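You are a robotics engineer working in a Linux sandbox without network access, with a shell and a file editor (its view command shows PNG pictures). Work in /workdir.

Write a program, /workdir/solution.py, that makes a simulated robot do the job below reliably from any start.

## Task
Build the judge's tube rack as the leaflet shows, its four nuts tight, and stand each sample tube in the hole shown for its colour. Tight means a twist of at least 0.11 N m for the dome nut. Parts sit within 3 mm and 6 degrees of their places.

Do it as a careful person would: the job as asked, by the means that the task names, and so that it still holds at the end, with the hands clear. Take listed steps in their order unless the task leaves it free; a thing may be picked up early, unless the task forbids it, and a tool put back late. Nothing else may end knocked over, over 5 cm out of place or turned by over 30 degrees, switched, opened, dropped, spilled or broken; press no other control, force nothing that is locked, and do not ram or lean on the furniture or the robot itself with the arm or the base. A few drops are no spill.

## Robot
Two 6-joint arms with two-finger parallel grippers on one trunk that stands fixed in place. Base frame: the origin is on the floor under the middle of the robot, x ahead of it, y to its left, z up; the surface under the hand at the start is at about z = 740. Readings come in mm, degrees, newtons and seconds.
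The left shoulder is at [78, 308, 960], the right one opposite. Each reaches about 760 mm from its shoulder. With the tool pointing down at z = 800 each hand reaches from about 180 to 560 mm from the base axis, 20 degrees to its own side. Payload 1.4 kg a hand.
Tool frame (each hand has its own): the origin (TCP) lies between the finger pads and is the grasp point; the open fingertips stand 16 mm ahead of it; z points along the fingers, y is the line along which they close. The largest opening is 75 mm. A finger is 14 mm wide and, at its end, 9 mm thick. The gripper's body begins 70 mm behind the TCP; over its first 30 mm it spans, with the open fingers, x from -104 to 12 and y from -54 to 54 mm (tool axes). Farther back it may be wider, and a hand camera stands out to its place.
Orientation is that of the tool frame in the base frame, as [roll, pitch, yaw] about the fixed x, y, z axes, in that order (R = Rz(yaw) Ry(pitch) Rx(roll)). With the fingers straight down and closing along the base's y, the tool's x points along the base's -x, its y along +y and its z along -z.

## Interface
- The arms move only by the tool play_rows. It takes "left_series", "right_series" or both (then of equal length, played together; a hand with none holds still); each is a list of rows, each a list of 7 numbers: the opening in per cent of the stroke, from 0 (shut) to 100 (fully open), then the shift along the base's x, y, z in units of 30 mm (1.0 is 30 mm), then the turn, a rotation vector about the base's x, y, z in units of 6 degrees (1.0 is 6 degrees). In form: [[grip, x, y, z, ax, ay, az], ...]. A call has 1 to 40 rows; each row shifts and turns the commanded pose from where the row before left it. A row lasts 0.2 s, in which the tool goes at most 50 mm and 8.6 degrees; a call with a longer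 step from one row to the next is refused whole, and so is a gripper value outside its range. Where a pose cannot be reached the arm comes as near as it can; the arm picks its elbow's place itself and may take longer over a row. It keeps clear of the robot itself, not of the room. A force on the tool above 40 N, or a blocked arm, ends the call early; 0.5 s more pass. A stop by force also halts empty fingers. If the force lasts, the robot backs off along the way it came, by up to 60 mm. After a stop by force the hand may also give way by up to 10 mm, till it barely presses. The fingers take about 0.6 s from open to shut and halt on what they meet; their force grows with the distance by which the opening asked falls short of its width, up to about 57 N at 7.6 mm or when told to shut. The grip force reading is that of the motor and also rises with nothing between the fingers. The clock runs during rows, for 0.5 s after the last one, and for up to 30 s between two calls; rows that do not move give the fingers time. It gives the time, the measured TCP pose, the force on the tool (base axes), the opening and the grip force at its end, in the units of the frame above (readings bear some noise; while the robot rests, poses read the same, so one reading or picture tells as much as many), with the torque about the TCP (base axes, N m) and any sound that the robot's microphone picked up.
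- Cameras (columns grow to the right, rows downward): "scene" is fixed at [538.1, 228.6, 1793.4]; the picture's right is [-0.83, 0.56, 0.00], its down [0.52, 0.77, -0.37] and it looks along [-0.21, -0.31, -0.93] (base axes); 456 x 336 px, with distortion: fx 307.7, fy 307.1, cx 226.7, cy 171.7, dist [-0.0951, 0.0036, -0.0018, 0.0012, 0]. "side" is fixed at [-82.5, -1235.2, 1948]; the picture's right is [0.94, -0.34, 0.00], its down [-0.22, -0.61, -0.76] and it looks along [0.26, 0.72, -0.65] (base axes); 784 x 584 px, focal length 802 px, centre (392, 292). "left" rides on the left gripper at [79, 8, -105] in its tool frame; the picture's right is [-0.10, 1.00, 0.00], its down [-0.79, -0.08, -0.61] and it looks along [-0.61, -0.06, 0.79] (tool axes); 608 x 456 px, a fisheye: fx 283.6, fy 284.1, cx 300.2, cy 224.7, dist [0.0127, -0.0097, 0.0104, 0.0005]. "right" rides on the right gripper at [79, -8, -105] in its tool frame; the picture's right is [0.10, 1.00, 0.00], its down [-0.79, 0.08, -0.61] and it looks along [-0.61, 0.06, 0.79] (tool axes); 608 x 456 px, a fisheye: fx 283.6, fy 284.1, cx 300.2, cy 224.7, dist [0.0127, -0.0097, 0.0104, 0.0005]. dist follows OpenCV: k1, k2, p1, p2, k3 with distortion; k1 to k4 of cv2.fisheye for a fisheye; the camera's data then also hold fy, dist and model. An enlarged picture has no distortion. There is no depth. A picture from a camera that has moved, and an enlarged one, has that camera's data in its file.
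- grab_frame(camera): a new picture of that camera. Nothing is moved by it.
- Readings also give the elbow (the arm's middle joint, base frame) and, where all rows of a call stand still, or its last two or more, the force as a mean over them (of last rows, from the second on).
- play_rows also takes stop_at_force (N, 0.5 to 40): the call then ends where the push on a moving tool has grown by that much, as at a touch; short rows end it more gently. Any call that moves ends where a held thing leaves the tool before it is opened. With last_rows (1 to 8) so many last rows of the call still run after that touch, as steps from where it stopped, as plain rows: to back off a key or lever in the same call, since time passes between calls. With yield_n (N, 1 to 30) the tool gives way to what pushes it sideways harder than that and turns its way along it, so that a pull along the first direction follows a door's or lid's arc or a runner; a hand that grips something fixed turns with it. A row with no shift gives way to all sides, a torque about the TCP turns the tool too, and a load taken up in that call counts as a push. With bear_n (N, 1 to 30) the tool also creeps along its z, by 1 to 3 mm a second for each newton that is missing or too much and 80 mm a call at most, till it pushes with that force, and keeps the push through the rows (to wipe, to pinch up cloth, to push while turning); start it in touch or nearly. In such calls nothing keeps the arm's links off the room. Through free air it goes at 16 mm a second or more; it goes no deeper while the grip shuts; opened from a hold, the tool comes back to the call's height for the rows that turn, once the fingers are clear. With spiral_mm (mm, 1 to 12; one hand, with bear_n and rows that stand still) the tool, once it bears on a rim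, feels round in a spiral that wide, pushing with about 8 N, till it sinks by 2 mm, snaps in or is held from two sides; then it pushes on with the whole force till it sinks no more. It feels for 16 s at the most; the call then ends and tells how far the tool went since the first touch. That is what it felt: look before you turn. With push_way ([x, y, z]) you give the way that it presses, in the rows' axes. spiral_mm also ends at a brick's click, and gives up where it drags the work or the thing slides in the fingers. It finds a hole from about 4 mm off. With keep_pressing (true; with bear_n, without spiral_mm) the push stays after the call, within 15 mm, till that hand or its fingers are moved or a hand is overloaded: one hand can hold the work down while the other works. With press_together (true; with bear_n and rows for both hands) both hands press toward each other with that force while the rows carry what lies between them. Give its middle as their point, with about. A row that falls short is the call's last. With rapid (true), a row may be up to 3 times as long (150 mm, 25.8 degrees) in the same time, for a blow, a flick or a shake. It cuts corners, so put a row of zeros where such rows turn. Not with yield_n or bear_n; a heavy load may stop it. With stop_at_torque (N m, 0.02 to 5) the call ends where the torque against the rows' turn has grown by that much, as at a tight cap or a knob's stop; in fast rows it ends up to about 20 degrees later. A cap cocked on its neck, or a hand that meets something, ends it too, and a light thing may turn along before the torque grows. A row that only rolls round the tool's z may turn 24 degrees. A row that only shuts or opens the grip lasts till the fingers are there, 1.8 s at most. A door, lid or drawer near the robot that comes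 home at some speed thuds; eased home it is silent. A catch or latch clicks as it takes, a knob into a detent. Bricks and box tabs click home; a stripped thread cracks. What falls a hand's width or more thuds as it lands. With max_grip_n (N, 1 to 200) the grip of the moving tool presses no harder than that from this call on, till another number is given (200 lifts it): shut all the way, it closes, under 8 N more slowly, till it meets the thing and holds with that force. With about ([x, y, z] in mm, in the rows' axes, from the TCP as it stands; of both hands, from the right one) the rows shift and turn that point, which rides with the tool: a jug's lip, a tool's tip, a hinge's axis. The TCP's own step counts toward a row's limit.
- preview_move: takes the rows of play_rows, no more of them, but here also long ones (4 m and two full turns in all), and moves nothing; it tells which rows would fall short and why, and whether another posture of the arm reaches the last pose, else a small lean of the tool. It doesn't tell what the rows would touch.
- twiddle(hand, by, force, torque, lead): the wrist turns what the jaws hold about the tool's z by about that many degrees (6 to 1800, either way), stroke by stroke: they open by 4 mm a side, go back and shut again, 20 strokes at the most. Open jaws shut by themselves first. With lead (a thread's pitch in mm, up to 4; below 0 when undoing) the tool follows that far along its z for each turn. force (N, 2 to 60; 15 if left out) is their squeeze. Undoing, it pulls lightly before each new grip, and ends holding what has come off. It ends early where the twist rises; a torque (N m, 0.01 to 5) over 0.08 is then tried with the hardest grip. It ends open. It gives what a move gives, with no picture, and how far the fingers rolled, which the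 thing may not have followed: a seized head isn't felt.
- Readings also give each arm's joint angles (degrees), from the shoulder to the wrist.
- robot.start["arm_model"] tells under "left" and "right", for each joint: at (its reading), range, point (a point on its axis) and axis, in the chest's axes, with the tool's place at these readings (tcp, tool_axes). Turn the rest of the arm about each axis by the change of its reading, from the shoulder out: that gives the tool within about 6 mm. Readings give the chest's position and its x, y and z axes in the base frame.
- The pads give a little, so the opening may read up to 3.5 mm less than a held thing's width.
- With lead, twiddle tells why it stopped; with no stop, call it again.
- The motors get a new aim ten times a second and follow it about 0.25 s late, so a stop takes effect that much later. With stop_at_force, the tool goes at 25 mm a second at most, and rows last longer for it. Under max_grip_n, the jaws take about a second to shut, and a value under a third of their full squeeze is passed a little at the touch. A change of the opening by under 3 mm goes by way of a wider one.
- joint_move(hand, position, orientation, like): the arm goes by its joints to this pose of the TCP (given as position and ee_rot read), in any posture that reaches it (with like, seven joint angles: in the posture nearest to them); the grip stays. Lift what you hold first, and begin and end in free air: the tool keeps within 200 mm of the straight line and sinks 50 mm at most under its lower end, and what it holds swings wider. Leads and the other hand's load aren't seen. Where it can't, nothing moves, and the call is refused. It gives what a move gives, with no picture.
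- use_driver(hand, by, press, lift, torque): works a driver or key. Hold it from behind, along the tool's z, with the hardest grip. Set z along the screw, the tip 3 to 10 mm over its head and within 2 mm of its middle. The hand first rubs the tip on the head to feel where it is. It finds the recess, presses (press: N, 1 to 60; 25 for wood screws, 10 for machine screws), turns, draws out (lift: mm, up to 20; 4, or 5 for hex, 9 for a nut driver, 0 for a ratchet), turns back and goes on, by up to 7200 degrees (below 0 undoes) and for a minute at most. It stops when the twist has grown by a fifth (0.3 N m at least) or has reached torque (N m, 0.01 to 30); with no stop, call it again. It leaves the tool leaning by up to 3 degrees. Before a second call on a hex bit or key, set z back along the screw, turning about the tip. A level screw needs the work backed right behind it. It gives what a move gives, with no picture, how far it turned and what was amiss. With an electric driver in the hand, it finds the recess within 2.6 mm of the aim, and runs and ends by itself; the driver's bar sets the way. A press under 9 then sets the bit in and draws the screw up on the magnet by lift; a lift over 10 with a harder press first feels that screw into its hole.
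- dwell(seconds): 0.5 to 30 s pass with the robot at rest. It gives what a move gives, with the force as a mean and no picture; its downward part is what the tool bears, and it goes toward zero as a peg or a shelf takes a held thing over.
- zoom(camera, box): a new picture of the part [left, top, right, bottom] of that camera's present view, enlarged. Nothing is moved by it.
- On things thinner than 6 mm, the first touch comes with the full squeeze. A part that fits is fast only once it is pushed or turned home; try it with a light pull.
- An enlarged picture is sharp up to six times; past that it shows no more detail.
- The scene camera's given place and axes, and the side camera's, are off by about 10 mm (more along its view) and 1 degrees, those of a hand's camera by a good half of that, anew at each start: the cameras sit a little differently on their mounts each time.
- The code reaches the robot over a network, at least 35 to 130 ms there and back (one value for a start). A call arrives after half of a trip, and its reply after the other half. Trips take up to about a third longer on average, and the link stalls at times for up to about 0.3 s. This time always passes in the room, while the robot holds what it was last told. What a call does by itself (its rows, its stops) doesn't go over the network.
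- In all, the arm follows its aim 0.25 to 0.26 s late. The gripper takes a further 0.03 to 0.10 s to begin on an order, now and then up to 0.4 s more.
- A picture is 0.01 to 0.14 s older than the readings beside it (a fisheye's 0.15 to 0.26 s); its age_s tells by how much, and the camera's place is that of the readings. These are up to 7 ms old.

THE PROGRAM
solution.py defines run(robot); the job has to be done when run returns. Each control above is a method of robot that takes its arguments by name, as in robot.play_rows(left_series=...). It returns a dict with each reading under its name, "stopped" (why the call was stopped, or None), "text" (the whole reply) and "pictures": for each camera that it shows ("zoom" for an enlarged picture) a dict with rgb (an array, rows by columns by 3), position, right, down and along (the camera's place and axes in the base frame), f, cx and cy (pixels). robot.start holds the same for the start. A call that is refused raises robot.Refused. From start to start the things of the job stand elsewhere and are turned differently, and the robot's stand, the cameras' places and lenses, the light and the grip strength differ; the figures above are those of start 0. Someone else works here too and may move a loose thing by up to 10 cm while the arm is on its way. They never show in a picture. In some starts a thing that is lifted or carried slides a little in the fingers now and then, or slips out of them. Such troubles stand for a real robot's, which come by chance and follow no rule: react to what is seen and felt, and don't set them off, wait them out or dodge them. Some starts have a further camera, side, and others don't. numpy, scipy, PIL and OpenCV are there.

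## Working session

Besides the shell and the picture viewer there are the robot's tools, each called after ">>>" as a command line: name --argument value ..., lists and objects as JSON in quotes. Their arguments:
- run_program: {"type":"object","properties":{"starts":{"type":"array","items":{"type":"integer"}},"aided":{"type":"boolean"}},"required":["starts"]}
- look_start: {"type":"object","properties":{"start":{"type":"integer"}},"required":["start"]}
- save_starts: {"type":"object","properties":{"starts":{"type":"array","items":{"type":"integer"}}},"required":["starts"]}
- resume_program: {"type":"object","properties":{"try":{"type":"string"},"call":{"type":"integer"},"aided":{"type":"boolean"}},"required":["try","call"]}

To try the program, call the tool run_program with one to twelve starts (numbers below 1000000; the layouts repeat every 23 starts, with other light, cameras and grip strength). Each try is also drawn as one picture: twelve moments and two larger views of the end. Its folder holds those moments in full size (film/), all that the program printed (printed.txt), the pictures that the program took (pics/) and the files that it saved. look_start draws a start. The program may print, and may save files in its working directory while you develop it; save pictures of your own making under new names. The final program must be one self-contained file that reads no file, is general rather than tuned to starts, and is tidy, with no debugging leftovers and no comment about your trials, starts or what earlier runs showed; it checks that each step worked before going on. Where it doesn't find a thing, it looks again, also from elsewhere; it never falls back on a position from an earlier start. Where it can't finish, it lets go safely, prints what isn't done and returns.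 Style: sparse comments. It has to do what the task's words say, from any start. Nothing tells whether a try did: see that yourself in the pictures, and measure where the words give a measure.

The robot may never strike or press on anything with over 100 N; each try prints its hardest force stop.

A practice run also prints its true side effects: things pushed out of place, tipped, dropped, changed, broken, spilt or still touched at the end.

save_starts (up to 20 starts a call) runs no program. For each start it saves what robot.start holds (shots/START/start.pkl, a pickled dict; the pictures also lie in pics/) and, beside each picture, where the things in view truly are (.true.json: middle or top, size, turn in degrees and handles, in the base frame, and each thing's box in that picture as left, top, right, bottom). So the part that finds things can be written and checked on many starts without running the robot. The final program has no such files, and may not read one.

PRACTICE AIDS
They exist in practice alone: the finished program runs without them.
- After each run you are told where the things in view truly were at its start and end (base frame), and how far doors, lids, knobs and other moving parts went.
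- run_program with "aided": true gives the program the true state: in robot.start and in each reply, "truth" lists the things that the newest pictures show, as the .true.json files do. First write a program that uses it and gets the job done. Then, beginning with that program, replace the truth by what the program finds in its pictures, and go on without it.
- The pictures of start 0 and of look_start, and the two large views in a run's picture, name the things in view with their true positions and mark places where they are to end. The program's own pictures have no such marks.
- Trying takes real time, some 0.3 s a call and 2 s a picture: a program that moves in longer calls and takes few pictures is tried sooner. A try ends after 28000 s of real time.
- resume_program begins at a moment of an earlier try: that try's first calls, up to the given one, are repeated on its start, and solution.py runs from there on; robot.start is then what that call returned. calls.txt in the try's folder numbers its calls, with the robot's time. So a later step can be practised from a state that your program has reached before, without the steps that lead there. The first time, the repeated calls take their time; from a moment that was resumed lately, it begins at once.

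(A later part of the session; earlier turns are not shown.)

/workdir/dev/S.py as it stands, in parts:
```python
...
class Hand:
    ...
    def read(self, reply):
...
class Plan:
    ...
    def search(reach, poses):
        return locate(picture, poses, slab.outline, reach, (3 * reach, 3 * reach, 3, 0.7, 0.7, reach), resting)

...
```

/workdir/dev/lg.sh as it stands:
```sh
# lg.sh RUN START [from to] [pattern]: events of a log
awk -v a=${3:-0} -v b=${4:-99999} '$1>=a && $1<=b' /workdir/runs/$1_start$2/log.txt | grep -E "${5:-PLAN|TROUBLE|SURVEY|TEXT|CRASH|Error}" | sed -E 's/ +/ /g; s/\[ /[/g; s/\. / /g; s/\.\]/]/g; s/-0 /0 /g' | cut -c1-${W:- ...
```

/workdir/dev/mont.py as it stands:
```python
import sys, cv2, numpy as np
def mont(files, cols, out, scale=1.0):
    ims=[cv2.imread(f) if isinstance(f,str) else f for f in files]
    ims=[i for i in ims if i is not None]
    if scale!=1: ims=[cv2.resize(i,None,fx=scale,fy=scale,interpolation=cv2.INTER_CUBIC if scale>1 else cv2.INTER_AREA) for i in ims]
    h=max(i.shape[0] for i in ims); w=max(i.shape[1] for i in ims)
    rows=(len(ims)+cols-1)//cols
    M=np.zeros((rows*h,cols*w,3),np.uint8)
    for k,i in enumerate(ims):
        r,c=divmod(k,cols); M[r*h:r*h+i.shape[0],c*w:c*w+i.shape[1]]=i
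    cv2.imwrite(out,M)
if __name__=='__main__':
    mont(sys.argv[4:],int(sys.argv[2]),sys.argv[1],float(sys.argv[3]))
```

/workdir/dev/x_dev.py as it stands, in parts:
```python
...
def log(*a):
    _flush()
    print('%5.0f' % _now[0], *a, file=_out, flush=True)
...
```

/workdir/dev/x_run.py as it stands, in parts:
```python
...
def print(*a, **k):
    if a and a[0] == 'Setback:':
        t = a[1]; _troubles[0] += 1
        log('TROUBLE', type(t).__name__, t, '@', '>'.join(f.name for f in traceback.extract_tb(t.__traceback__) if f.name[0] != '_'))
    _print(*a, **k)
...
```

>>> run_program --starts '[92,94,96,97,99,101,103,105,107,109,112,114]'

```text
start 92: the program ran to its end; ended at 1914 s after 967 calls; force stops 0; side effects: none; picture: runs/037_start92/film.png
truly, at the start (base frame, mm): rack base middle [318.0, -94.0, 779.0], turned 54.0 degrees; short spacer middle [239.0, 337.0, 747.0], turned -73.0 degrees; long spacer middle [251.0, 13.0, 759.0], turned -38.0 degrees; short spacer middle [445.0, 308.0, 747.0], turned -146.0 degrees; long spacer middle [265.0, 93.0, 759.0], turned 119.0 degrees; short spacer middle [469.0, 249.0, 755.0], turned 118.0 degrees; long spacer middle [401.0, 233.0, 767.0], turned -117.0 degrees; short spacer middle [281.0, 55.0, 747.0], turned -158.0 degrees; long spacer middle [582.0, 71.0, 759.0], turned -133.0 degrees; holed acrylic plate middle [454.0, -120.0, 756.0], turned -99.0 degrees; holed acrylic plate middle [543.0, -134.0, 756.0], turned -99.0 degrees; blue-capped sample tube middle [398.0, -323.0, 802.0], turned -65.0 degrees; blue-capped sample tube middle [372.0, -385.0, 802.0], turned -65.0 degrees; green-capped sample tube middle [334.0, -303.0, 802.0], turned -65.0 degrees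; green-capped sample tube middle [417.0, -364.0, 802.0], turned -65.0 degrees; yellow-capped sample tube middle [380.0, -282.0, 802.0], turned -65.0 degrees
truly, at the end (base frame, mm): rack base middle [319.0, -94.0, 779.0], turned 53.0 degrees; short spacer middle [291.0, -151.0, 758.0], turned -180.0 degrees; long spacer middle [365.0, -51.0, 788.0], turned -85.0 degrees; short spacer middle [261.0, -129.0, 758.0], turned 76.0 degrees; long spacer middle [336.0, -29.0, 788.0], turned 154.0 degrees; long spacer middle [290.0, -151.0, 788.0], turned -169.0 degrees; short spacer middle [336.0, -29.0, 758.0], turned -164.0 degrees; long spacer middle [260.0, -130.0, 788.0], turned -169.0 degrees; holed acrylic plate middle [313.0, -89.0, 767.0], turned -127.0 degrees; holed acrylic plate middle [314.0, -91.0, 809.0], turned -127.0 degrees; blue-capped sample tube middle [398.0, -323.0, 802.0], turned -65.0 degrees; blue-capped sample tube middle [306.0, -125.0, 807.0], turned -2.0 degrees; green-capped sample tube middle [302.0, -83.0, 807.0], turned 58.0 degrees; green-capped sample tube middle [326.0, -98.0, 807.0], turned -2.0 degrees; yellow-capped sample tube middle [344.0, -73.0, 807.0], turned -92.0 degrees; red-capped sample tube middle [323.0, -56.0, 807.0], turned -16.0 degrees
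Setback: a nut is not seen on its rod
quit

start 94: the program ran to its end; ended at 1985 s after 1009 calls; force stops 0; side effects: none; picture: runs/037_start94/film.png
truly, at the start (base frame, mm): rack base middle [704.0, -208.0, 779.0], turned 99.0 degrees; short spacer middle [557.0, 101.0, 747.0], turned 135.0 degrees; long spacer middle [667.0, 78.0, 759.0], turned 98.0 degrees; short spacer middle [666.0, 162.0, 747.0], turned -160.0 degrees; long spacer middle [324.0, 288.0, 759.0], turned 6.0 degrees; short spacer middle [352.0, 11.0, 747.0], turned -111.0 degrees; long spacer middle [346.0, 255.0, 759.0], turned -90.0 degrees; short spacer middle [526.0, 366.0, 755.0], turned -92.0 degrees; long spacer middle [633.0, 267.0, 759.0], turned 50.0 degrees; holed acrylic plate middle [570.0, -11.0, 756.0], turned -102.0 degrees; holed acrylic plate middle [658.0, -30.0, 756.0], turned -102.0 degrees; blue-capped sample tube middle [454.0, -154.0, 802.0], turned -106.0 degrees; blue-capped sample tube middle [393.0, -184.0, 802.0], turned -106.0 degrees; green-capped sample tube middle [417.0, -97.0, 802.0], turned -106.0 degrees; green-capped sample tube middle [441.0, -197.0, 802.0], turned -106.0 degrees; yellow-capped sample tube middle [466.0, -110.0, 802.0], turned -106.0 degrees
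truly, at the end (base frame, mm): rack base middle [391.0, 114.0, 779.0], turned 103.0 degrees; short spacer middle [381.0, 46.0, 758.0], turned -71.0 degrees; long spacer middle [351.0, 169.0, 788.0], turned -71.0 degrees; short spacer middle [352.0, 169.0, 758.0], turned -139.0 degrees; long spacer middle [389.0, 177.0, 788.0], turned 2.0 degrees; short spacer middle [388.0, 178.0, 758.0], turned -35.0 degrees; long spacer middle [416.0, 55.0, 788.0], turned -97.0 degrees; short spacer middle [416.0, 55.0, 758.0], turned -159.0 degrees; long spacer middle [380.0, 46.0, 788.0], turned 15.0 degrees; holed acrylic plate middle [383.0, 112.0, 767.0], turned -77.0 degrees; holed acrylic plate middle [383.0, 111.0, 809.0], turned -77.0 degrees; blue-capped sample tube middle [454.0, -154.0, 802.0], turned -106.0 degrees; blue-capped sample tube middle [393.0, -184.0, 802.0], turned -106.0 degrees; green-capped sample tube middle [417.0, -97.0, 802.0], turned -106.0 degrees; green-capped sample tube middle [441.0, -197.0, 802.0], turned -106.0 degrees; yellow-capped sample tube middle [466.0, -110.0, 802.0], turned -106.0 degrees
Setback: the base or the leaflet is not to be seen
Setback: the base or the leaflet is not to be seen
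quit

start 96: the program ran to its end; ended at 1277 s after 669 calls; force stops 0; side effects: none; picture: runs/037_start96/film.png
truly, at the start (base frame, mm): rack base middle [450.0, -150.0, 779.0], turned 96.0 degrees; short spacer middle [496.0, 154.0, 755.0], turned -148.0 degrees; long spacer middle [516.0, 206.0, 767.0], turned -13.0 degrees; short spacer middle [765.0, 114.0, 747.0], turned -44.0 degrees; long spacer middle [540.0, 71.0, 759.0], turned 20.0 degrees; short spacer middle [468.0, -36.0, 747.0], turned 109.0 degrees; long spacer middle [673.0, 224.0, 759.0], turned -50.0 degrees; short spacer middle [534.0, 401.0, 747.0], turned -4.0 degrees; long spacer middle [490.0, 41.0, 759.0], turned -80.0 degrees; holed acrylic plate middle [614.0, -58.0, 756.0], turned -91.0 degrees; holed acrylic plate middle [704.0, -59.0, 756.0], turned -91.0 degrees; blue-capped sample tube middle [623.0, -305.0, 802.0], turned -78.0 degrees; blue-capped sample tube middle [583.0, -360.0, 802.0], turned -78.0 degrees; green-capped sample tube middle [565.0, -271.0, 802.0], turned -78.0 degrees; green-capped sample tube middle [632.0, -349.0, 802.0], turned -78.0 degrees; yellow-capped sample tube middle [614.0, -261.0, 802.0], turned -78.0 degrees
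truly, at the end (base frame, mm): rack base middle [450.0, -150.0, 779.0], turned 96.0 degrees; short spacer middle [430.0, -215.0, 758.0], turned 162.0 degrees; long spacer middle [516.0, 206.0, 767.0], turned -13.0 degrees; short spacer middle [768.0, 129.0, 746.0], turned -27.0 degrees; long spacer middle [540.0, 71.0, 759.0], turned 20.0 degrees; short spacer middle [469.0, -211.0, 758.0], turned 74.0 degrees; long spacer middle [409.0, 123.0, 759.0], turned -60.0 degrees; short spacer middle [455.0, -86.0, 758.0], turned -44.0 degrees; long spacer middle [490.0, 41.0, 759.0], turned -80.0 degrees; holed acrylic plate middle [614.0, -58.0, 756.0], turned -91.0 degrees; holed acrylic plate middle [704.0, -59.0, 756.0], turned -91.0 degrees; blue-capped sample tube middle [623.0, -305.0, 802.0], turned -78.0 degrees; blue-capped sample tube middle [583.0, -360.0, 802.0], turned -78.0 degrees; green-capped sample tube middle [565.0, -271.0, 802.0], turned -78.0 degrees; green-capped sample tube middle [632.0, -349.0, 802.0], turned -78.0 degrees; yellow-capped sample tube middle [614.0, -261.0, 802.0], turned -78.0 degrees
Setback: the fingers missed the short
Setback: a small part is not where it was
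Setback: no short is to be had
Setback: no short is to be had
Setback: no short is to be had
Setback: no short is to be had
quit

start 97: the program ran to its end; ended at 2088 s after 1038 calls; force stops 0; side effects: none; picture: runs/037_start97/film.png
truly, at the start (base frame, mm): rack base middle [405.0, -133.0, 779.0], turned -5.0 degrees; short spacer middle [560.0, -57.0, 747.0], turned 162.0 degrees; long spacer middle [335.0, 77.0, 759.0], turned -78.0 degrees; short spacer middle [357.0, 19.0, 747.0], turned 48.0 degrees; long spacer middle [717.0, 34.0, 759.0], turned 123.0 degrees; short spacer middle [348.0, 213.0, 747.0], turned -112.0 degrees; long spacer middle [532.0, 174.0, 767.0], turned -4.0 degrees; short spacer middle [644.0, 160.0, 747.0], turned -173.0 degrees; long spacer middle [524.0, -44.0, 759.0], turned 167.0 degrees; holed acrylic plate middle [575.0, -196.0, 756.0], turned -110.0 degrees; holed acrylic plate middle [660.0, -227.0, 756.0], turned -110.0 degrees; blue-capped sample tube middle [454.0, -282.0, 802.0], turned -97.0 degrees; blue-capped sample tube middle [399.0, -321.0, 802.0], turned -97.0 degrees; green-capped sample tube middle [410.0, -232.0, 802.0], turned -97.0 degrees; green-capped sample tube middle [448.0, -327.0, 802.0], turned -97.0 degrees; yellow-capped sample tube middle [460.0, -238.0, 802.0], turned -97.0 degrees
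truly, at the end (base frame, mm): rack base middle [377.0, -100.0, 779.0], turned -38.0 degrees; short spacer middle [419.0, -149.0, 758.0], turned 155.0 degrees; long spacer middle [444.0, -119.0, 788.0], turned -107.0 degrees; short spacer middle [443.0, -119.0, 758.0], turned 10.0 degrees; long spacer middle [321.0, -72.0, 788.0], turned 67.0 degrees; short spacer middle [343.0, -42.0, 758.0], turned -80.0 degrees; long spacer middle [344.0, -42.0, 788.0], turned 33.0 degrees; short spacer middle [320.0, -71.0, 758.0], turned 156.0 degrees; long spacer middle [420.0, -149.0, 788.0], turned 179.0 degrees; holed acrylic plate middle [382.0, -95.0, 767.0], turned 142.0 degrees; holed acrylic plate middle [381.0, -96.0, 809.0], turned -38.0 degrees; blue-capped sample tube middle [454.0, -282.0, 802.0], turned -97.0 degrees; blue-capped sample tube middle [399.0, -321.0, 802.0], turned -97.0 degrees; green-capped sample tube middle [410.0, -232.0, 802.0], turned -97.0 degrees; green-capped sample tube middle [448.0, -327.0, 802.0], turned -97.0 degrees; yellow-capped sample tube middle [460.0, -238.0, 802.0], turned -97.0 degrees
Setback: the nut does not sit well in the fingers
Setback: a nut cannot be brought to its place
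quit

start 99: the program ran to its end; ended at 2189 s after 1169 calls; force stops 2, the hardest at 44 N; side effects: none; picture: runs/037_start99/film.png
truly, at the start (base frame, mm): rack base middle [622.0, -178.0, 779.0], turned -91.0 degrees; short spacer middle [327.0, -3.0, 747.0], turned -123.0 degrees; long spacer middle [350.0, 142.0, 759.0], turned 109.0 degrees; short spacer middle [417.0, 325.0, 755.0], turned -153.0 degrees; long spacer middle [621.0, 24.0, 759.0], turned 86.0 degrees; short spacer middle [604.0, 93.0, 747.0], turned -132.0 degrees; long spacer middle [490.0, 404.0, 759.0], turned 109.0 degrees; short spacer middle [445.0, 285.0, 755.0], turned -117.0 degrees; long spacer middle [689.0, 49.0, 759.0], turned -27.0 degrees; holed acrylic plate middle [429.0, 4.0, 756.0], turned -81.0 degrees; holed acrylic plate middle [518.0, 18.0, 756.0], turned -81.0 degrees; blue-capped sample tube middle [425.0, -205.0, 802.0], turned -66.0 degrees; blue-capped sample tube middle [398.0, -267.0, 802.0], turned -66.0 degrees; green-capped sample tube middle [361.0, -185.0, 802.0], turned -66.0 degrees; green-capped sample tube middle [443.0, -247.0, 802.0], turned -66.0 degrees; yellow-capped sample tube middle [407.0, -164.0, 802.0], turned -66.0 degrees
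truly, at the end (base frame, mm): rack base middle [328.0, -364.0, 779.0], turned -60.0 degrees; short spacer middle [381.0, -406.0, 758.0], turned -179.0 degrees; long spacer middle [381.0, -406.0, 788.0], turned 58.0 degrees; short spacer middle [285.0, -316.0, 758.0], turned 21.0 degrees; long spacer middle [285.0, -316.0, 788.0], turned -94.0 degrees; short spacer middle [349.0, -425.0, 758.0], turned 26.0 degrees; long spacer middle [348.0, -425.0, 788.0], turned -112.0 degrees; short spacer middle [318.0, -296.0, 758.0], turned -94.0 degrees; long spacer middle [318.0, -297.0, 788.0], turned -87.0 degrees; holed acrylic plate middle [333.0, -361.0, 767.0], turned 120.0 degrees; holed acrylic plate middle [333.0, -361.0, 809.0], turned 120.0 degrees; blue-capped sample tube middle [425.0, -205.0, 802.0], turned -66.0 degrees; blue-capped sample tube middle [398.0, -267.0, 802.0], turned -66.0 degrees; green-capped sample tube middle [361.0, -185.0, 802.0], turned -66.0 degrees; green-capped sample tube middle [443.0, -247.0, 802.0], turned -66.0 degrees; yellow-capped sample tube middle [407.0, -164.0, 802.0], turned -66.0 degrees
Setback: a nut is not seen on its rod
Setback: a nut is not in its place
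Setback: something is in the hand's way
Setback: the arm was stopped
Setback: the arm was stopped
Setback: a nut is no longer where it was
Setback: the nut does not sit well in the fingers
quit

start 101: the program ran to its end; ended at 1891 s after 942 calls; force stops 0; side effects: none; picture: runs/037_start101/film.png
truly, at the start (base frame, mm): rack base middle [416.0, -36.0, 779.0], turned -179.0 degrees; short spacer middle [721.0, 212.0, 747.0], turned -2.0 degrees; long spacer middle [339.0, 394.0, 759.0], turned 120.0 degrees; short spacer middle [374.0, 205.0, 747.0], turned 67.0 degrees; long spacer middle [534.0, 41.0, 759.0], turned 20.0 degrees; short spacer middle [550.0, -137.0, 747.0], turned 54.0 degrees; long spacer middle [408.0, 82.0, 759.0], turned -45.0 degrees; short spacer middle [390.0, 273.0, 747.0], turned 97.0 degrees; long spacer middle [489.0, 281.0, 767.0], turned -167.0 degrees; holed acrylic plate middle [597.0, -6.0, 756.0], turned -81.0 degrees; holed acrylic plate middle [686.0, 8.0, 756.0], turned -81.0 degrees; blue-capped sample tube middle [438.0, -241.0, 802.0], turned -121.0 degrees; blue-capped sample tube middle [372.0, -253.0, 802.0], turned -121.0 degrees; green-capped sample tube middle [419.0, -176.0, 802.0], turned -121.0 degrees; green-capped sample tube middle [414.0, -279.0, 802.0], turned -121.0 degrees; yellow-capped sample tube middle [461.0, -203.0, 802.0], turned -121.0 degrees
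truly, at the end (base frame, mm): rack base middle [391.0, -19.0, 779.0], turned 116.0 degrees; short spacer middle [340.0, 27.0, 758.0], turned -121.0 degrees; long spacer middle [395.0, -87.0, 788.0], turned -47.0 degrees; short spacer middle [395.0, -87.0, 758.0], turned -67.0 degrees; long spacer middle [340.0, 27.0, 788.0], turned 6.0 degrees; short spacer middle [429.0, -70.0, 758.0], turned -37.0 degrees; long spacer middle [429.0, -70.0, 788.0], turned -73.0 degrees; short spacer middle [375.0, 43.0, 758.0], turned 84.0 degrees; long spacer middle [374.0, 43.0, 788.0], turned 178.0 degrees; holed acrylic plate middle [384.0, -23.0, 767.0], turned -64.0 degrees; holed acrylic plate middle [385.0, -23.0, 809.0], turned -64.0 degrees; blue-capped sample tube middle [385.0, -58.0, 807.0], turned 23.0 degrees; blue-capped sample tube middle [412.0, -46.0, 807.0], turned 144.0 degrees; green-capped sample tube middle [398.0, -17.0, 807.0], turned -136.0 degrees; green-capped sample tube middle [371.0, -30.0, 807.0], turned -24.0 degrees; yellow-capped sample tube middle [461.0, -203.0, 802.0], turned -121.0 degrees
quit

start 103: the program ran to its end; ended at 1999 s after 1005 calls; force stops 0; side effects: none; picture: runs/037_start103/film.png
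truly, at the start (base frame, mm): rack base middle [361.0, -54.0, 779.0], turned -179.0 degrees; short spacer middle [335.0, 17.0, 747.0], turned -68.0 degrees; long spacer middle [394.0, 18.0, 759.0], turned 38.0 degrees; short spacer middle [439.0, 369.0, 747.0], turned 137.0 degrees; long spacer middle [657.0, 78.0, 759.0], turned 160.0 degrees; short spacer middle [606.0, 111.0, 747.0], turned -93.0 degrees; long spacer middle [343.0, 90.0, 759.0], turned 143.0 degrees; short spacer middle [333.0, -167.0, 747.0], turned 67.0 degrees; long spacer middle [350.0, 302.0, 759.0], turned -139.0 degrees; holed acrylic plate middle [512.0, -19.0, 756.0], turned -100.0 degrees; holed acrylic plate middle [600.0, -35.0, 756.0], turned -100.0 degrees; blue-capped sample tube middle [523.0, -296.0, 802.0], turned -114.0 degrees; blue-capped sample tube middle [459.0, -317.0, 802.0], turned -114.0 degrees; green-capped sample tube middle [495.0, -235.0, 802.0], turned -114.0 degrees; green-capped sample tube middle [505.0, -337.0, 802.0], turned -114.0 degrees; yellow-capped sample tube middle [541.0, -255.0, 802.0], turned -114.0 degrees
truly, at the end (base frame, mm): rack base middle [364.0, -53.0, 779.0], turned 177.0 degrees; short spacer middle [428.0, -44.0, 758.0], turned -129.0 degrees; long spacer middle [426.0, -83.0, 788.0], turned -52.0 degrees; short spacer middle [301.0, -77.0, 758.0], turned 64.0 degrees; long spacer middle [301.0, -39.0, 788.0], turned 126.0 degrees; short spacer middle [302.0, -38.0, 758.0], turned 150.0 degrees; long spacer middle [428.0, -44.0, 788.0], turned 139.0 degrees; short spacer middle [425.0, -82.0, 758.0], turned -17.0 degrees; long spacer middle [300.0, -77.0, 788.0], turned 158.0 degrees; holed acrylic plate middle [364.0,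 -61.0, 767.0], turned 177.0 degrees; holed acrylic plate middle [364.0, -61.0, 809.0], turned 177.0 degrees; blue-capped sample tube middle [523.0, -296.0, 802.0], turned -114.0 degrees; blue-capped sample tube middle [459.0, -317.0, 802.0], turned -114.0 degrees; green-capped sample tube middle [365.0, -47.0, 807.0], turned -126.0 degrees; green-capped sample tube middle [505.0, -337.0, 802.0], turned -114.0 degrees; yellow-capped sample tube middle [541.0, -255.0, 802.0], turned -114.0 degrees
Setback: the short does not sit well in the fingers
Setback: the short does not sit well in the fingers
Setback: a small part is not where it was
quit

start 105: the program ran to its end; ended at 1538 s after 818 calls; force stops 0; side effects: none; picture: runs/037_start105/film.png
truly, at the start (base frame, mm): rack base middle [413.0, -125.0, 779.0], turned 29.0 degrees; short spacer middle [580.0, 342.0, 747.0], turned -29.0 degrees; long spacer middle [349.0, 263.0, 759.0], turned 144.0 degrees; short spacer middle [451.0, 63.0, 747.0], turned -107.0 degrees; long spacer middle [619.0, 256.0, 759.0], turned -130.0 degrees; short spacer middle [585.0, 85.0, 746.0], turned -1.0 degrees; long spacer middle [755.0, 36.0, 759.0], turned -52.0 degrees; short spacer middle [574.0, -227.0, 747.0], turned -10.0 degrees; long spacer middle [358.0, 205.0, 759.0], turned 117.0 degrees; holed acrylic plate middle [574.0, -20.0, 756.0], turned -97.0 degrees; holed acrylic plate middle [663.0, -30.0, 756.0], turned -97.0 degrees; blue-capped sample tube middle [468.0, -340.0, 802.0], turned -118.0 degrees; blue-capped sample tube middle [403.0, -357.0, 802.0], turned -118.0 degrees; green-capped sample tube middle [445.0, -277.0, 802.0], turned -118.0 degrees; green-capped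 sample tube middle [447.0, -380.0, 802.0], turned -118.0 degrees; yellow-capped sample tube middle [490.0, -301.0, 802.0], turned -118.0 degrees
truly, at the end (base frame, mm): rack base middle [389.0, -113.0, 779.0], turned 103.0 degrees; short spacer middle [385.0, -49.0, 758.0], turned -25.0 degrees; long spacer middle [386.0, -49.0, 788.0], turned 131.0 degrees; short spacer middle [377.0, -180.0, 758.0], turned -124.0 degrees; long spacer middle [377.0, -180.0, 788.0], turned -171.0 degrees; short spacer middle [348.0, -57.0, 758.0], turned -114.0 degrees; long spacer middle [785.0, 84.0, 746.0], turned -39.0 degrees; short spacer middle [415.0, -172.0, 758.0], turned -28.0 degrees; long spacer middle [415.0, -172.0, 788.0], turned 82.0 degrees; holed acrylic plate middle [382.0, -115.0, 767.0], turned -77.0 degrees; holed acrylic plate middle [663.0, -30.0, 756.0], turned -97.0 degrees; blue-capped sample tube middle [468.0, -340.0, 802.0], turned -118.0 degrees; blue-capped sample tube middle [403.0, -357.0, 802.0], turned -118.0 degrees; green-capped sample tube middle [445.0, -277.0, 802.0], turned -118.0 degrees; green-capped sample tube middle [447.0, -380.0, 802.0], turned -118.0 degrees; yellow-capped sample tube middle [490.0, -301.0, 802.0], turned -118.0 degrees
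Setback: the fingers missed the long
Setback: a small part is not where it was
Setback: no long is to be had
Setback: no long is to be had
Setback: no long is to be had
Setback: no long is to be had
quit

start 107: the program ran to its end; ended at 1960 s after 934 calls; force stops 0; side effects: none; picture: runs/037_start107/film.png
truly, at the start (base frame, mm): rack base middle [466.0, -448.0, 779.0], turned 28.0 degrees; short spacer middle [355.0, 187.0, 747.0], turned 37.0 degrees; long spacer middle [499.0, 31.0, 759.0], turned -128.0 degrees; short spacer middle [658.0, -75.0, 747.0], turned -96.0 degrees; long spacer middle [481.0, 356.0, 759.0], turned 13.0 degrees; short spacer middle [655.0, 99.0, 747.0], turned 56.0 degrees; long spacer middle [496.0, 243.0, 767.0], turned 104.0 degrees; short spacer middle [355.0, 124.0, 747.0], turned -106.0 degrees; long spacer middle [505.0, 201.0, 767.0], turned -127.0 degrees; holed acrylic plate middle [512.0, -70.0, 756.0], turned -94.0 degrees; holed acrylic plate middle [601.0, -77.0, 756.0], turned -94.0 degrees; blue-capped sample tube middle [541.0, -254.0, 802.0], turned -53.0 degrees; blue-capped sample tube middle [528.0, -320.0, 802.0], turned -53.0 degrees; green-capped sample tube middle [474.0, -248.0, 802.0], turned -53.0 degrees; green-capped sample tube middle [568.0, -290.0, 802.0], turned -53.0 degrees; yellow-capped sample tube middle [514.0, -218.0, 802.0], turned -53.0 degrees
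truly, at the end (base frame, mm): rack base middle [385.0, -45.0, 779.0], turned 93.0 degrees; short spacer middle [393.0, 19.0, 758.0], turned 24.0 degrees; long spacer middle [401.0, -108.0, 788.0], turned -142.0 degrees; short spacer middle [356.0, 17.0, 758.0], turned -65.0 degrees; long spacer middle [394.0, 18.0, 788.0], turned -31.0 degrees; short spacer middle [362.0, -109.0, 758.0], turned 81.0 degrees; long spacer middle [355.0, 16.0, 788.0], turned -23.0 degrees; short spacer middle [400.0, -107.0, 758.0], turned -133.0 degrees; long spacer middle [363.0, -110.0, 788.0], turned 106.0 degrees; holed acrylic plate middle [378.0, -45.0, 767.0], turned -87.0 degrees; holed acrylic plate middle [378.0, -46.0, 809.0], turned -87.0 degrees; blue-capped sample tube middle [541.0, -254.0, 802.0], turned -53.0 degrees; blue-capped sample tube middle [528.0, -320.0, 802.0], turned -53.0 degrees; green-capped sample tube middle [393.0, -45.0, 807.0], turned 20.0 degrees; green-capped sample tube middle [364.0, -47.0, 807.0], turned -18.0 degrees; yellow-capped sample tube middle [514.0, -218.0, 802.0], turned -53.0 degrees
quit

start 109: the program ran to its end; ended at 1908 s after 952 calls; force stops 0; side effects: none; picture: runs/037_start109/film.png
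truly, at the start (base frame, mm): rack base middle [361.0, -53.0, 779.0], turned -105.0 degrees; short spacer middle [299.0, 333.0, 747.0], turned 57.0 degrees; long spacer middle [655.0, 89.0, 759.0], turned -28.0 degrees; short spacer middle [455.0, 169.0, 755.0], turned -119.0 degrees; long spacer middle [284.0, 234.0, 759.0], turned 126.0 degrees; short spacer middle [614.0, 273.0, 747.0], turned -119.0 degrees; long spacer middle [536.0, 101.0, 759.0], turned -108.0 degrees; short spacer middle [667.0, 127.0, 747.0], turned 93.0 degrees; long spacer middle [437.0, 320.0, 746.0], turned 167.0 degrees; holed acrylic plate middle [494.0, -21.0, 756.0], turned -103.0 degrees; holed acrylic plate middle [582.0, -41.0, 756.0], turned -103.0 degrees; blue-capped sample tube middle [463.0, -285.0, 802.0], turned -62.0 degrees; blue-capped sample tube middle [440.0, -348.0, 802.0], turned -62.0 degrees; green-capped sample tube middle [398.0, -268.0, 802.0], turned -62.0 degrees; green-capped sample tube middle [484.0, -325.0, 802.0], turned -62.0 degrees; yellow-capped sample tube middle [442.0, -245.0, 802.0], turned -62.0 degrees
truly, at the end (base frame, mm): rack base middle [363.0, -52.0, 779.0], turned -107.0 degrees; short spacer middle [406.0, 1.0, 758.0], turned 25.0 degrees; long spacer middle [370.0, 11.0, 788.0], turned -55.0 degrees; short spacer middle [370.0, 12.0, 758.0], turned 126.0 degrees; long spacer middle [407.0, 1.0, 788.0], turned 114.0 degrees; short spacer middle [370.0, -120.0, 758.0], turned -130.0 degrees; long spacer middle [370.0, -120.0, 788.0], turned -115.0 degrees; short spacer middle [333.0, -109.0, 758.0], turned 13.0 degrees; long spacer middle [334.0, -109.0, 788.0], turned 44.0 degrees; holed acrylic plate middle [370.0, -54.0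, 767.0], turned -107.0 degrees; holed acrylic plate middle [371.0, -54.0, 809.0], turned -107.0 degrees; blue-capped sample tube middle [463.0, -285.0, 802.0], turned -62.0 degrees; blue-capped sample tube middle [394.0, -29.0, 807.0], turned 19.0 degrees; green-capped sample tube middle [356.0, -49.0, 807.0], turned 6.0 degrees; green-capped sample tube middle [383.0, -59.0, 807.0], turned -11.0 degrees; yellow-capped sample tube middle [442.0, -245.0, 802.0], turned -62.0 degrees
quit

start 112: the program ran to its end; ended at 1911 s after 960 calls; force stops 0; side effects: none; picture: runs/037_start112/film.png
truly, at the start (base frame, mm): rack base middle [386.0, 123.0, 779.0], turned -86.0 degrees; short spacer middle [693.0, 215.0, 747.0], turned 157.0 degrees; long spacer middle [462.0, 122.0, 759.0], turned -116.0 degrees; short spacer middle [572.0, 374.0, 747.0], turned -62.0 degrees; long spacer middle [603.0, 364.0, 759.0], turned -173.0 degrees; short spacer middle [319.0, 348.0, 747.0], turned 60.0 degrees; long spacer middle [521.0, 185.0, 759.0], turned -164.0 degrees; short spacer middle [345.0, 290.0, 747.0], turned -156.0 degrees; long spacer middle [360.0, 451.0, 759.0], turned -132.0 degrees; holed acrylic plate middle [531.0, 68.0, 756.0], turned -95.0 degrees; holed acrylic plate middle [621.0, 59.0, 756.0], turned -95.0 degrees; blue-capped sample tube middle [358.0, -135.0, 802.0], turned -84.0 degrees; blue-capped sample tube middle [313.0, -185.0, 802.0], turned -84.0 degrees; green-capped sample tube middle [304.0, -96.0, 802.0], turned -84.0 degrees; green-capped sample tube middle [363.0, -180.0, 802.0], turned -84.0 degrees; yellow-capped sample tube middle [353.0, -90.0, 802.0], turned -84.0 degrees
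truly, at the end (base frame, mm): rack base middle [387.0, 123.0, 779.0], turned -87.0 degrees; short spacer middle [370.0, 185.0, 758.0], turned 169.0 degrees; long spacer middle [409.0, 187.0, 788.0], turned -128.0 degrees; short spacer middle [379.0, 59.0, 758.0], turned 42.0 degrees; long spacer middle [371.0, 184.0, 788.0], turned 160.0 degrees; short spacer middle [416.0, 62.0, 758.0], turned 14.0 degrees; long spacer middle [378.0, 59.0, 788.0], turned 117.0 degrees; short spacer middle [408.0, 188.0, 758.0], turned -153.0 degrees; long spacer middle [417.0, 61.0, 788.0], turned 170.0 degrees; holed acrylic plate middle [393.0, 124.0, 767.0], turned -87.0 degrees; holed acrylic plate middle [393.0, 123.0, 809.0], turned -87.0 degrees; blue-capped sample tube middle [358.0, -135.0, 802.0], turned -84.0 degrees; blue-capped sample tube middle [405.0, 157.0, 807.0], turned -111.0 degrees; green-capped sample tube middle [407.0, 124.0, 807.0], turned -30.0 degrees; green-capped sample tube middle [378.0, 122.0, 807.0], turned 9.0 degrees; yellow-capped sample tube middle [381.0, 90.0, 807.0], turned 29.0 degrees
quit

start 114: the program ran to its end; ended at 2023 s after 1018 calls; force stops 0; side effects: none; picture: runs/037_start114/film.png
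truly, at the start (base frame, mm): rack base middle [620.0, -152.0, 779.0], turned -164.0 degrees; short spacer middle [642.0, 131.0, 747.0], turned 106.0 degrees; long spacer middle [431.0, 241.0, 767.0], turned -166.0 degrees; short spacer middle [571.0, 114.0, 747.0], turned 77.0 degrees; long spacer middle [441.0, 70.0, 759.0], turned -17.0 degrees; short spacer middle [691.0, 56.0, 747.0], turned 39.0 degrees; long spacer middle [428.0, -11.0, 759.0], turned -70.0 degrees; short spacer middle [468.0, -77.0, 747.0], turned -92.0 degrees; long spacer middle [281.0, 246.0, 759.0], turned 135.0 degrees; holed acrylic plate middle [520.0, 5.0, 756.0], turned -90.0 degrees; holed acrylic plate middle [610.0, 5.0, 756.0], turned -90.0 degrees; blue-capped sample tube middle [457.0, -184.0, 802.0], turned -68.0 degrees; blue-capped sample tube middle [428.0, -244.0, 802.0], turned -68.0 degrees; green-capped sample tube middle [394.0, -161.0, 802.0], turned -68.0 degrees; green-capped sample tube middle [474.0, -225.0, 802.0], turned -68.0 degrees; yellow-capped sample tube middle [440.0, -142.0, 802.0], turned -68.0 degrees
truly, at the end (base frame, mm): rack base middle [343.0, 61.0, 779.0], turned -58.0 degrees; short spacer middle [299.0, 108.0, 758.0], turned 9.0 degrees; long spacer middle [365.0, 1.0, 788.0], turned 96.0 degrees; short spacer middle [366.0, 2.0, 758.0], turned -124.0 degrees; long spacer middle [397.0, 21.0, 788.0], turned -33.0 degrees; short spacer middle [332.0, 128.0, 758.0], turned 44.0 degrees; long spacer middle [300.0, 108.0, 788.0], turned -97.0 degrees; short spacer middle [398.0, 21.0, 758.0], turned -79.0 degrees; long spacer middle [332.0, 128.0, 788.0], turned 139.0 degrees; holed acrylic plate middle [349.0, 64.0, 767.0], turned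 -59.0 degrees; holed acrylic plate middle [348.0, 65.0, 809.0], turned -59.0 degrees; blue-capped sample tube middle [457.0, -184.0, 802.0], turned -68.0 degrees; blue-capped sample tube middle [428.0, -244.0, 802.0], turned -68.0 degrees; green-capped sample tube middle [394.0, -161.0, 802.0], turned -68.0 degrees; green-capped sample tube middle [474.0, -225.0, 802.0], turned -68.0 degrees; yellow-capped sample tube middle [440.0, -142.0, 802.0], turned -68.0 degrees
Setback: a short is not in its place
Setback: a short is no longer where it was
Setback: something is in the hand's way
quit
```

```bash
cd /workdir; for s in 92 94 96 97 99 101 103 105 107 109 112 114; do echo "== $s"; grep -h -E "TROUBLE|CRASH|END|QUIT" runs/037_start$s/log.txt | cut -c1-170; done
```

```text
== 92
 1505 TROUBLE Trouble a nut is not seen on its rod @ work>advance>screw_down
 1914 QUIT
 1914 END calls 967 cpu 210 wall 4515
== 94
   97 TROUBLE Lost the base or the leaflet is not to be seen @ work>advance>look_over
  201 TROUBLE Lost the base or the leaflet is not to be seen @ work>advance>look_over
 1984 QUIT
 1984 END calls 1009 cpu 218 wall 4627
== 96
  431 TROUBLE Trouble the fingers missed the short @ work>advance>add>move>pick
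  440 TROUBLE Lost a small part is not where it was @ work>advance>add>move>pick>reach_for>examine>examine_part
  687 TROUBLE Lost no short is to be had @ work>advance>add>search_for
  864 TROUBLE Lost no short is to be had @ work>advance>add>search_for
 1017 TROUBLE Lost no short is to be had @ work>advance>add>search_for
 1178 TROUBLE Lost no short is to be had @ work>advance>add>search_for
 1277 QUIT
 1277 END calls 669 cpu 340 wall 2497
== 97
 1342 TROUBLE Trouble the nut does not sit well in the fingers @ work>advance>add>move>thread_on>seek>hover>measure_held
 1844 TROUBLE Lost a nut cannot be brought to its place @ work>advance>add>move
 2088 QUIT
 2088 END calls 1038 cpu 412 wall 4528
== 99
 1043 TROUBLE Trouble a nut is not seen on its rod @ work>advance>screw_down
 1051 TROUBLE Lost a nut is not in its place @ work>advance>confirm
 1240 TROUBLE Trouble something is in the hand's way @ work>advance>add>move>thread_on>seek>peck>trim
 1296 TROUBLE Trouble the arm was stopped @ work>advance>add>move>thread_on>seek>peck>carry
 1350 TROUBLE Trouble the arm was stopped @ work>advance>add>move>thread_on>seek>peck>carry
 1623 TROUBLE Lost a nut is no longer where it was @ work>advance>add>move>pick>reach_for>examine_again
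 1835 TROUBLE Trouble the nut does not sit well in the fingers @ work>advance>add>move>thread_on>seek>hover>measure_held
 2188 QUIT
 2188 END calls 1169 cpu 367 wall 5145
== 101
 1891 QUIT
 1891 END calls 942 cpu 206 wall 4560
== 103
  239 TROUBLE Trouble the short does not sit well in the fingers @ work>advance>add>move>thread_on>seek>hover>measure_held
  371 TROUBLE Trouble the short does not sit well in the fingers @ work>advance>add>move>thread_on>seek>hover>measure_held
  387 TROUBLE Lost a small part is not where it was @ work>recover>put_aside>set_down>examine>examine_part
 1999 QUIT
 1999 END calls 1005 cpu 260 wall 4570
== 105
  658 TROUBLE Trouble the fingers missed the long @ work>advance>add>move>pick
  668 TROUBLE Lost a small part is not where it was @ work>advance>add>move>pick>reach_for>examine>examine_part
  866 TROUBLE Lost no long is to be had @ work>advance>add>search_for
 1058 TROUBLE Lost no long is to be had @ work>advance>add>search_for
 1233 TROUBLE Lost no long is to be had @ work>advance>add>search_for
 1436 TROUBLE Lost no long is to be had @ work>advance>add>search_for
 1538 QUIT
 1538 END calls 818 cpu 365 wall 2834
== 107
 1960 QUIT
 1960 END calls 934 cpu 221 wall 4553
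== 109
 1908 QUIT
 1908 END calls 952 cpu 242 wall 4552
== 112
 1911 QUIT
 1911 END calls 960 cpu 209 wall 4504
== 114
  354 TROUBLE Lost a short is not in its place @ work>advance>confirm
  608 TROUBLE Lost a short is no longer where it was @ work>advance>add>move>pick>reach_for>examine_again
  884 TROUBLE Trouble something is in the hand's way @ work>advance>add>move>thread_on>seek>peck>trim
 2023 QUIT
 2023 END calls 1018 cpu 302 wall 4548
```

```bash
cd /workdir; python3 - <<'EOF'
import re
for s in (92,94,96,97,99,101,103,105,107,109,112,114):
    L=open(f'runs/037_start{s}/log.txt').read().split('\n'); out=[]; cur=''
    for l in L:
        if ' PLAN ' in l and 'rack' in l:
            out.append(cur); w=l.split(); cur=w[2][0].upper()+':'
        m=re.search(r'PECK \w+ (\S+) aside (\S+)',l)
        if m: cur+='%.0f,'%float(m.group(1))
    out.append(cur); print(s,' '.join(o.rstrip(',') for o in out))
EOF
grep -h -E "STEP" runs/037_start101/log.txt | awk '{printf "%s:%s:%s ", $1,$7,$9}'
```

```text
92  S:-2,-4,-9 S:-9 S:-7 S:-9 P:-2,-2,-8 L:-7 L:-6 L:-2,-1,-7 L:-10 P:-6 N:-2,-4 N:-2,-4 N:-1,-4 N:-1,-4 T:-9 T:-6 T:-6 T:-9 T:-8
94  S:-9 S:-8 S:-4,-4,-7 S:-6 P:-2,-1,-1,-1,-2,-0,-6 L:-8 L:-4,-6 L:-8 L:-6 P:-8 N:-2,-2,-2,-2,-2,-2,-2,-1,-4 N:-1,-3 N:-1,-4 N:-1,-4
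96  S:-7 S:-2,-5,-2,-4,-1,-9 S:-3,-7
97  S:-4,-6 S:-8 S:-8 S: S:-7 P:-8 L:-6 L:-8 L:-7 L:-10 P:-8 N:-1,-3 N:-1,-1,-4 N:-3,-3,-3,-3,-3,0 N:-0,-0,-3
99  S:-8 S:-7 S:-4,-5,-6 S:-8 P:-10 L:-8 L:-8 L:-7 L:-10 P:-6 N:-4,-4,-2,-5,-2,-4 N: N: N: N:-2,-1,-4 N: N:-0,-3
101  S:-8 S:-8 S:-7 S:-6 P:-7 L:-2,-2,-8 L:-10 L:-6 L:-7 P:-1,-1,-8 N:1,-0,-2 N:-0,-4 N:-1,-3 N:-0,-4 T:-9 T:-8 T:-9 T:-8
103  S:-7 S: S:-6 S:-8 S: S:-8 P:-7 L:-1,-6 L:-7 L:-10 L:-7 P:-9 N:0,-2 N:-1,-4 N:-1,-1,-1,-2,-2,-1,-1,-1,-0,-0,-2 N:-0,-0,-2 T:-9
105  S:-7 S:-5,-8 S:-1,0,-1,-8 S:-6 P:-6 L:-9 L:-6 L:-2,-4,-7
107  S:-5,-6 S:-6 S:-6 S:-2,-2,-6 P:-6 L:-7 L:-3,-3,-8 L:-9 L:-9 P:-8 N:-2,-4 N:-0,-0,-3 N:-2,-4 N:-0,-3 T:-7 T:-7
109  S:-9 S:-6 S:-9 S: S:-9 P:-8 L:-8 L:-9 L:-2,-7 L:-6 P:-8 N:-1,-3 N:-2,-2,-4 N:1,-1 N:-0,-3 T:-8 T:-9 T:-12 T:-7
112  S:-7 S:-6 S:-2,-1,-7 S:-8 P:-5,-5,-5,-5,-5,-8 L:-2,-2,-5,-2,-8 L:-3,-8 L:-10 L:-9 P:-2,-8 N:-0,-0,-1,-3 N:-1,-4 N:-0,-4 N:-0,-3 T:-8 T:-10 T:-7 T:-6 T:-7
114  S:-7 S:-8 S:-9 S:-8 S: S: S:-5,-9 P:-4 P:-1,-5,-1,-7 L:-6 L:-1,-1,-8 L:-9 L:-8 P:-7 N:-2,-1,-4 N:-2,-4 N: N:-4,0,-3
0:None:0 95:0:316 137:0:345 154:0:361 192:0:449 241:1:556 289:2:649 328:3:730 360:3:776 403:4:842 454:5:926 504:6:1009 550:7:1089 593:8:1150 630:9:1207 701:10:1375 758:11:1558 955:11:2485 1011:12:2584 1206:12:3000 1264:13:3105 1471:13:3641 1525:14:3711 1732:14:4265 1771:15:4340 1814:16:4416 1852:17:4488 1891:18:4560 
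```

```bash
cd /workdir; W=170 bash dev/lg.sh 037 96 330 445 . | tail -22; W=170 bash dev/lg.sh 037 105 600 670 . | tail -16; W=170 bash dev/lg.sh 037 97 380 520 'PLAN|examine' | tail -16; cat dev/t_w.py dev/t_z.py
```

```text
 420 l glide.line [763.5 113.9 783 ] lag [-1.2 0 -0.9] F [-2 0 1] M 0.01 0.06 0.0 yaw 87 op 21.9 
 421 fit030 reach_for.examine_again pic52 0.68 [0.4 0 3.1 -0.1 -0.1 0 ] 
 421 l onward.line [764.9 111.6 780 ] lag [-2.3 -0.8 -3.2] F [-5 2 2] M 0.04 -0.02 -0.05 yaw 88 op 21.9 
 422 l onward.line [767.4 111.7 784.1] lag [-1.1 -1.1 -1 ] F [8 -2 -2] M -0.02 0.14 -0.02 yaw 87 op 21.9 
 423 l onward.line [766.9 113.2 782.5] lag [-0.9 0.2 -1.2] F [-2 0 0] M -0.03 0.04 0.01 yaw 87 op 21.9 
 425 l onward.line [771.3 110.3 771.7] lag [4.1 -1.5 10.2] F [-5 1 4] M -0.01 -0.02 0.0 yaw 84 op 21.8 
 427 l onward.line [766.7 110.3 761 ] lag [4.2 -3.1 10.9] F [6 -2 2] M -0.05 0.16 -0.01 yaw 87 op 21.8 
 428 l onward.line [766.3 110.8 760.1] lag [4 -4.3 12.7] F [-10 1 6] M -0.04 -0.06 -0.01 yaw 87 op 21.9 
 430 l pick.fingers [764.9 112.5 754.5] lag [2.6 -2.4 7.1] F [1 0 1] M -0.01 -0.07 -0.03 yaw 88 op 0.0 
 431 l pick.fingers [768.9 113.8 760.8] lag [6.7 -1.1 13.3] F [0 -1 2] M -0.04 -0.06 0.0 yaw 86 op 21.7 
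 431 TROUBLE Trouble the fingers missed the short @ work>advance>add>move>pick
 433 l glide.line [767.5 114 789.2] lag [-1.4 0.2 -1.6] F [-2 1 0] M -0.04 -0.05 -0.03 yaw 87 op 21.9 
 433 CHECKPOINT c11 time 432.8 cpu 86
 433 STEP 11 calls 251 parts 3 wall 864
 433 PLAN short [774 108 740] left lean 64 rough cost 17.1 -> [415 75 740] drop 0
 439 l go.travel [765.1 112.5 819.4] lag [-1.5 0.5 -2.5] F [2 -1 -1] M 0.0 -0.04 -0.02 yaw 87 op 21.9 
 440 l pick.reach_for [765 113.2 818.7] lag [-1.5 0.4 -2.4] F [2 -1 -0] M 0.01 -0.03 -0.02 yaw 87 op 21.9 
 440 fit031 examine_part.search_part pic53 0.51 [-2.5 -0.1 -0.1 0 0 -2.4] 33 34 29 31 28 31 29 30 29 51 45 26 26 26
 440 TROUBLE Lost a small part is not where it was @ work>advance>add>move>pick>reach_for>examine>examine_part
 445 l glide.line [763.9 113.6 835.5] lag [-1.1 0.4 -3.2] F [2 0 -2] M 0.01 -0.03 -0.02 yaw 87 op 21.9 
 445 CHECKPOINT c12 time 444.7 cpu 94
 445 STEP 12 calls 256 parts 3 wall 885
 649 l onward.line [748.1 42.3 804.2] lag [0.6 -2.2 1 ] F [11 -4 -4] M -0.09 -0.03 0.0 yaw 87 op 21.7 
 650 l onward.line [747.2 42.9 800.3] lag [-0.5 -1.2 -2.4] F [-4 0 1] M -0.03 0.03 0.05 yaw 88 op 21.7 
 652 l onward.line [748.6 41.9 804.9] lag [-0.3 -1.6 -0.7] F [-7 3 2] M -0.02 -0.04 0.02 yaw 87 op 21.7 
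 654 l onward.line [748.3 42.1 781.1] lag [-0.7 -1.7 -1.5] F [-4 2 1] M -0.03 0.02 0.0 yaw 87 op 21.7 
 655 l onward.line [749.4 42.9 781 ] lag [0 -1 -0.4] F [-6 3 2] M 0.02 -0.08 0.01 yaw 88 op 21.7 
 656 l pick.fingers [747.8 42.7 776.4] lag [-1.7 -1.1 -5.4] F [6 -2 -2] M 0.04 0.02 -0.01 yaw 88 op 0.0 
 658 l pick.fingers [747.7 42.8 776.3] lag [-1.8 -1 -5.5] F [5 -3 -2] M 0.0 0.06 -0.03 yaw 88 op 22.0 
 658 TROUBLE Trouble the fingers missed the long @ work>advance>add>move>pick
 659 l glide.line [745.7 42.2 810.5] lag [-2 -0.7 -5.9] F [7 -2 -2] M -0.01 0.04 -0.01 yaw 88 op 22.0 
 659 CHECKPOINT c16 time 659.4 cpu 121
 659 STEP 16 calls 393 parts 8 wall 1216
 659 PLAN long [756 38 740] left lean 67 rough cost 15.5 -> [355 45 740] drop 0
 667 l go.travel [746 38.3 837.9] lag [-1.6 -1.3 -2.3] F [4 -1 -1] M 0.01 0.02 -0.01 yaw -123 op 22.0 
 668 l pick.reach_for [745.4 37.4 837.6] lag [-1.6 -1.3 -2.3] F [3 -2 -1] M 0.01 0.01 -0.01 yaw -123 op 22.0 
 668 fit056 examine_part.search_part pic75 0.29 [-0.1 1.9 0.3 0 0 -0.6] 27 16 16 17 17 23 24 14 25 28 29 19 21 16
 668 TROUBLE Lost a small part is not where it was @ work>advance>add>move>pick>reach_for>examine>examine_part
 432 fit038 hover.examine_again pic59 0.79 [0.2 1.8 -2.3 -0.1 -0.1 0 ] 
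 432 fit039 examine_held.best_of pic59 0.87 [-1.7 0.4 2.4 0 0.1 -0.1] 87 87 87
 446 fit040 thread_on.examine_seat pic60 0.74 [0.1 -0.8 -1.1 -0.3 0.6 -0.1] 
 446 PLAN long [327 77 740] right lean 0 cost 0.0 -> rack [63 19 18] drop 0
 461 fit041 examine_part.search_part pic61 0.88 [0.3 0.5 -0.4 0 0 0 ] 41 88 41 38 37
 465 fit042 reach_for.examine_again pic62 0.76 [0.4 0.1 0.1 -0.2 0 0 ] 
 479 fit043 examine_slab.search pic63 0.84 [-0.1 -1 0.5 0.1 -1.1 -0.6] 84 84 84 74 84
 479 fit044 examine_held.best_of pic64 0.92 [0.3 0.3 0.5 0.2 0 0 ] 92 91 92
 479 fit045 hover.examine_tip pic64 0.80 [0.8 0.8 -0.1 0 0 0 ] 
 492 fit046 thread_on.examine_seat pic65 0.83 [-0.6 0 -1 -0.1 0.9 0 ] 
 492 PLAN long [518 -43 740] right lean 25 cost 0.7 -> rack [63 -19 18] drop 0
 502 fit047 examine_part.search_part pic66 0.93 [0.2 0.4 -0.2 -0.1 0 0 ] 43 93 34 34 35
 505 fit048 reach_for.examine_again pic67 0.86 [-0.3 -0.3 -0.3 0 0.2 -0.1] 
 518 fit049 examine_slab.search pic68 0.89 [1 -0.2 0.3 -0.4 -0.5 -0.1] 89 88 88 83 75
 518 fit050 examine_held.best_of pic69 0.91 [2.8 0.5 -1.2 -0.2 -0.4 0 ] 91 91 91
 518 fit051 hover.examine_tip pic69 0.83 [-0.1 0.5 0.8 0 0 0 ] 
"""t_w.py RUN cols scale START:item ...   (number = shot, fNNN = fit)"""
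import pickle,cv2,sys,numpy as np
from mont import mont
ims=[]
for a in sys.argv[4:]:
    s,ns=a.split(':'); run=f'{sys.argv[1]}_start{s}'
    for n in ns.split(','):
        im=cv2.imread(f'../runs/{run}/fits/{int(n[1:]):03d}.jpg') if n[0]=='f' else cv2.imdecode(pickle.load(open(f'../runs/{run}/shots/{n}.pkl','rb'))['rgb'],1)[:,:,::-1].copy()
        if im.shape[0]>456: im=cv2.copyMakeBorder(cv2.resize(im,(456,456),interpolation=cv2.INTER_AREA),0,0,0,152,0)
        cv2.putText(im,s+':'+n,(5,25),0,.8,(0,255,255),2); ims.append(im)
mont(ims,int(sys.argv[2]),'/workdir/dev/v.png',float(sys.argv[3]))
"""t_z.py RUN cols size START:items  (square crops)"""
import pickle,cv2,sys,numpy as np
from mont import mont
ims=[]; S=int(sys.argv[3])
for a in sys.argv[4:]:
    s,ns=a.split(':'); run=f'{sys.argv[1]}_start{s}'
    for n in ns.split(','):
        im=cv2.imread(f'../runs/{run}/fits/{int(n[1:]):03d}.jpg') if n[0]=='f' else cv2.imdecode(pickle.load(open(f'../runs/{run}/shots/{n}.pkl','rb'))['rgb'],1)[:,:,::-1].copy()
        h,w=im.shape[:2]; im=im[:,(w-h)//2:(w+h)//2] if w>h else im
        im=cv2.resize(im,(S,S),interpolation=cv2.INTER_AREA)
        cv2.putText(im,s+':'+n,(5,15),0,.5,(0,255,255),1); ims.append(im)
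mont(ims,int(sys.argv[2]),'/workdir/dev/v.png',1)
```

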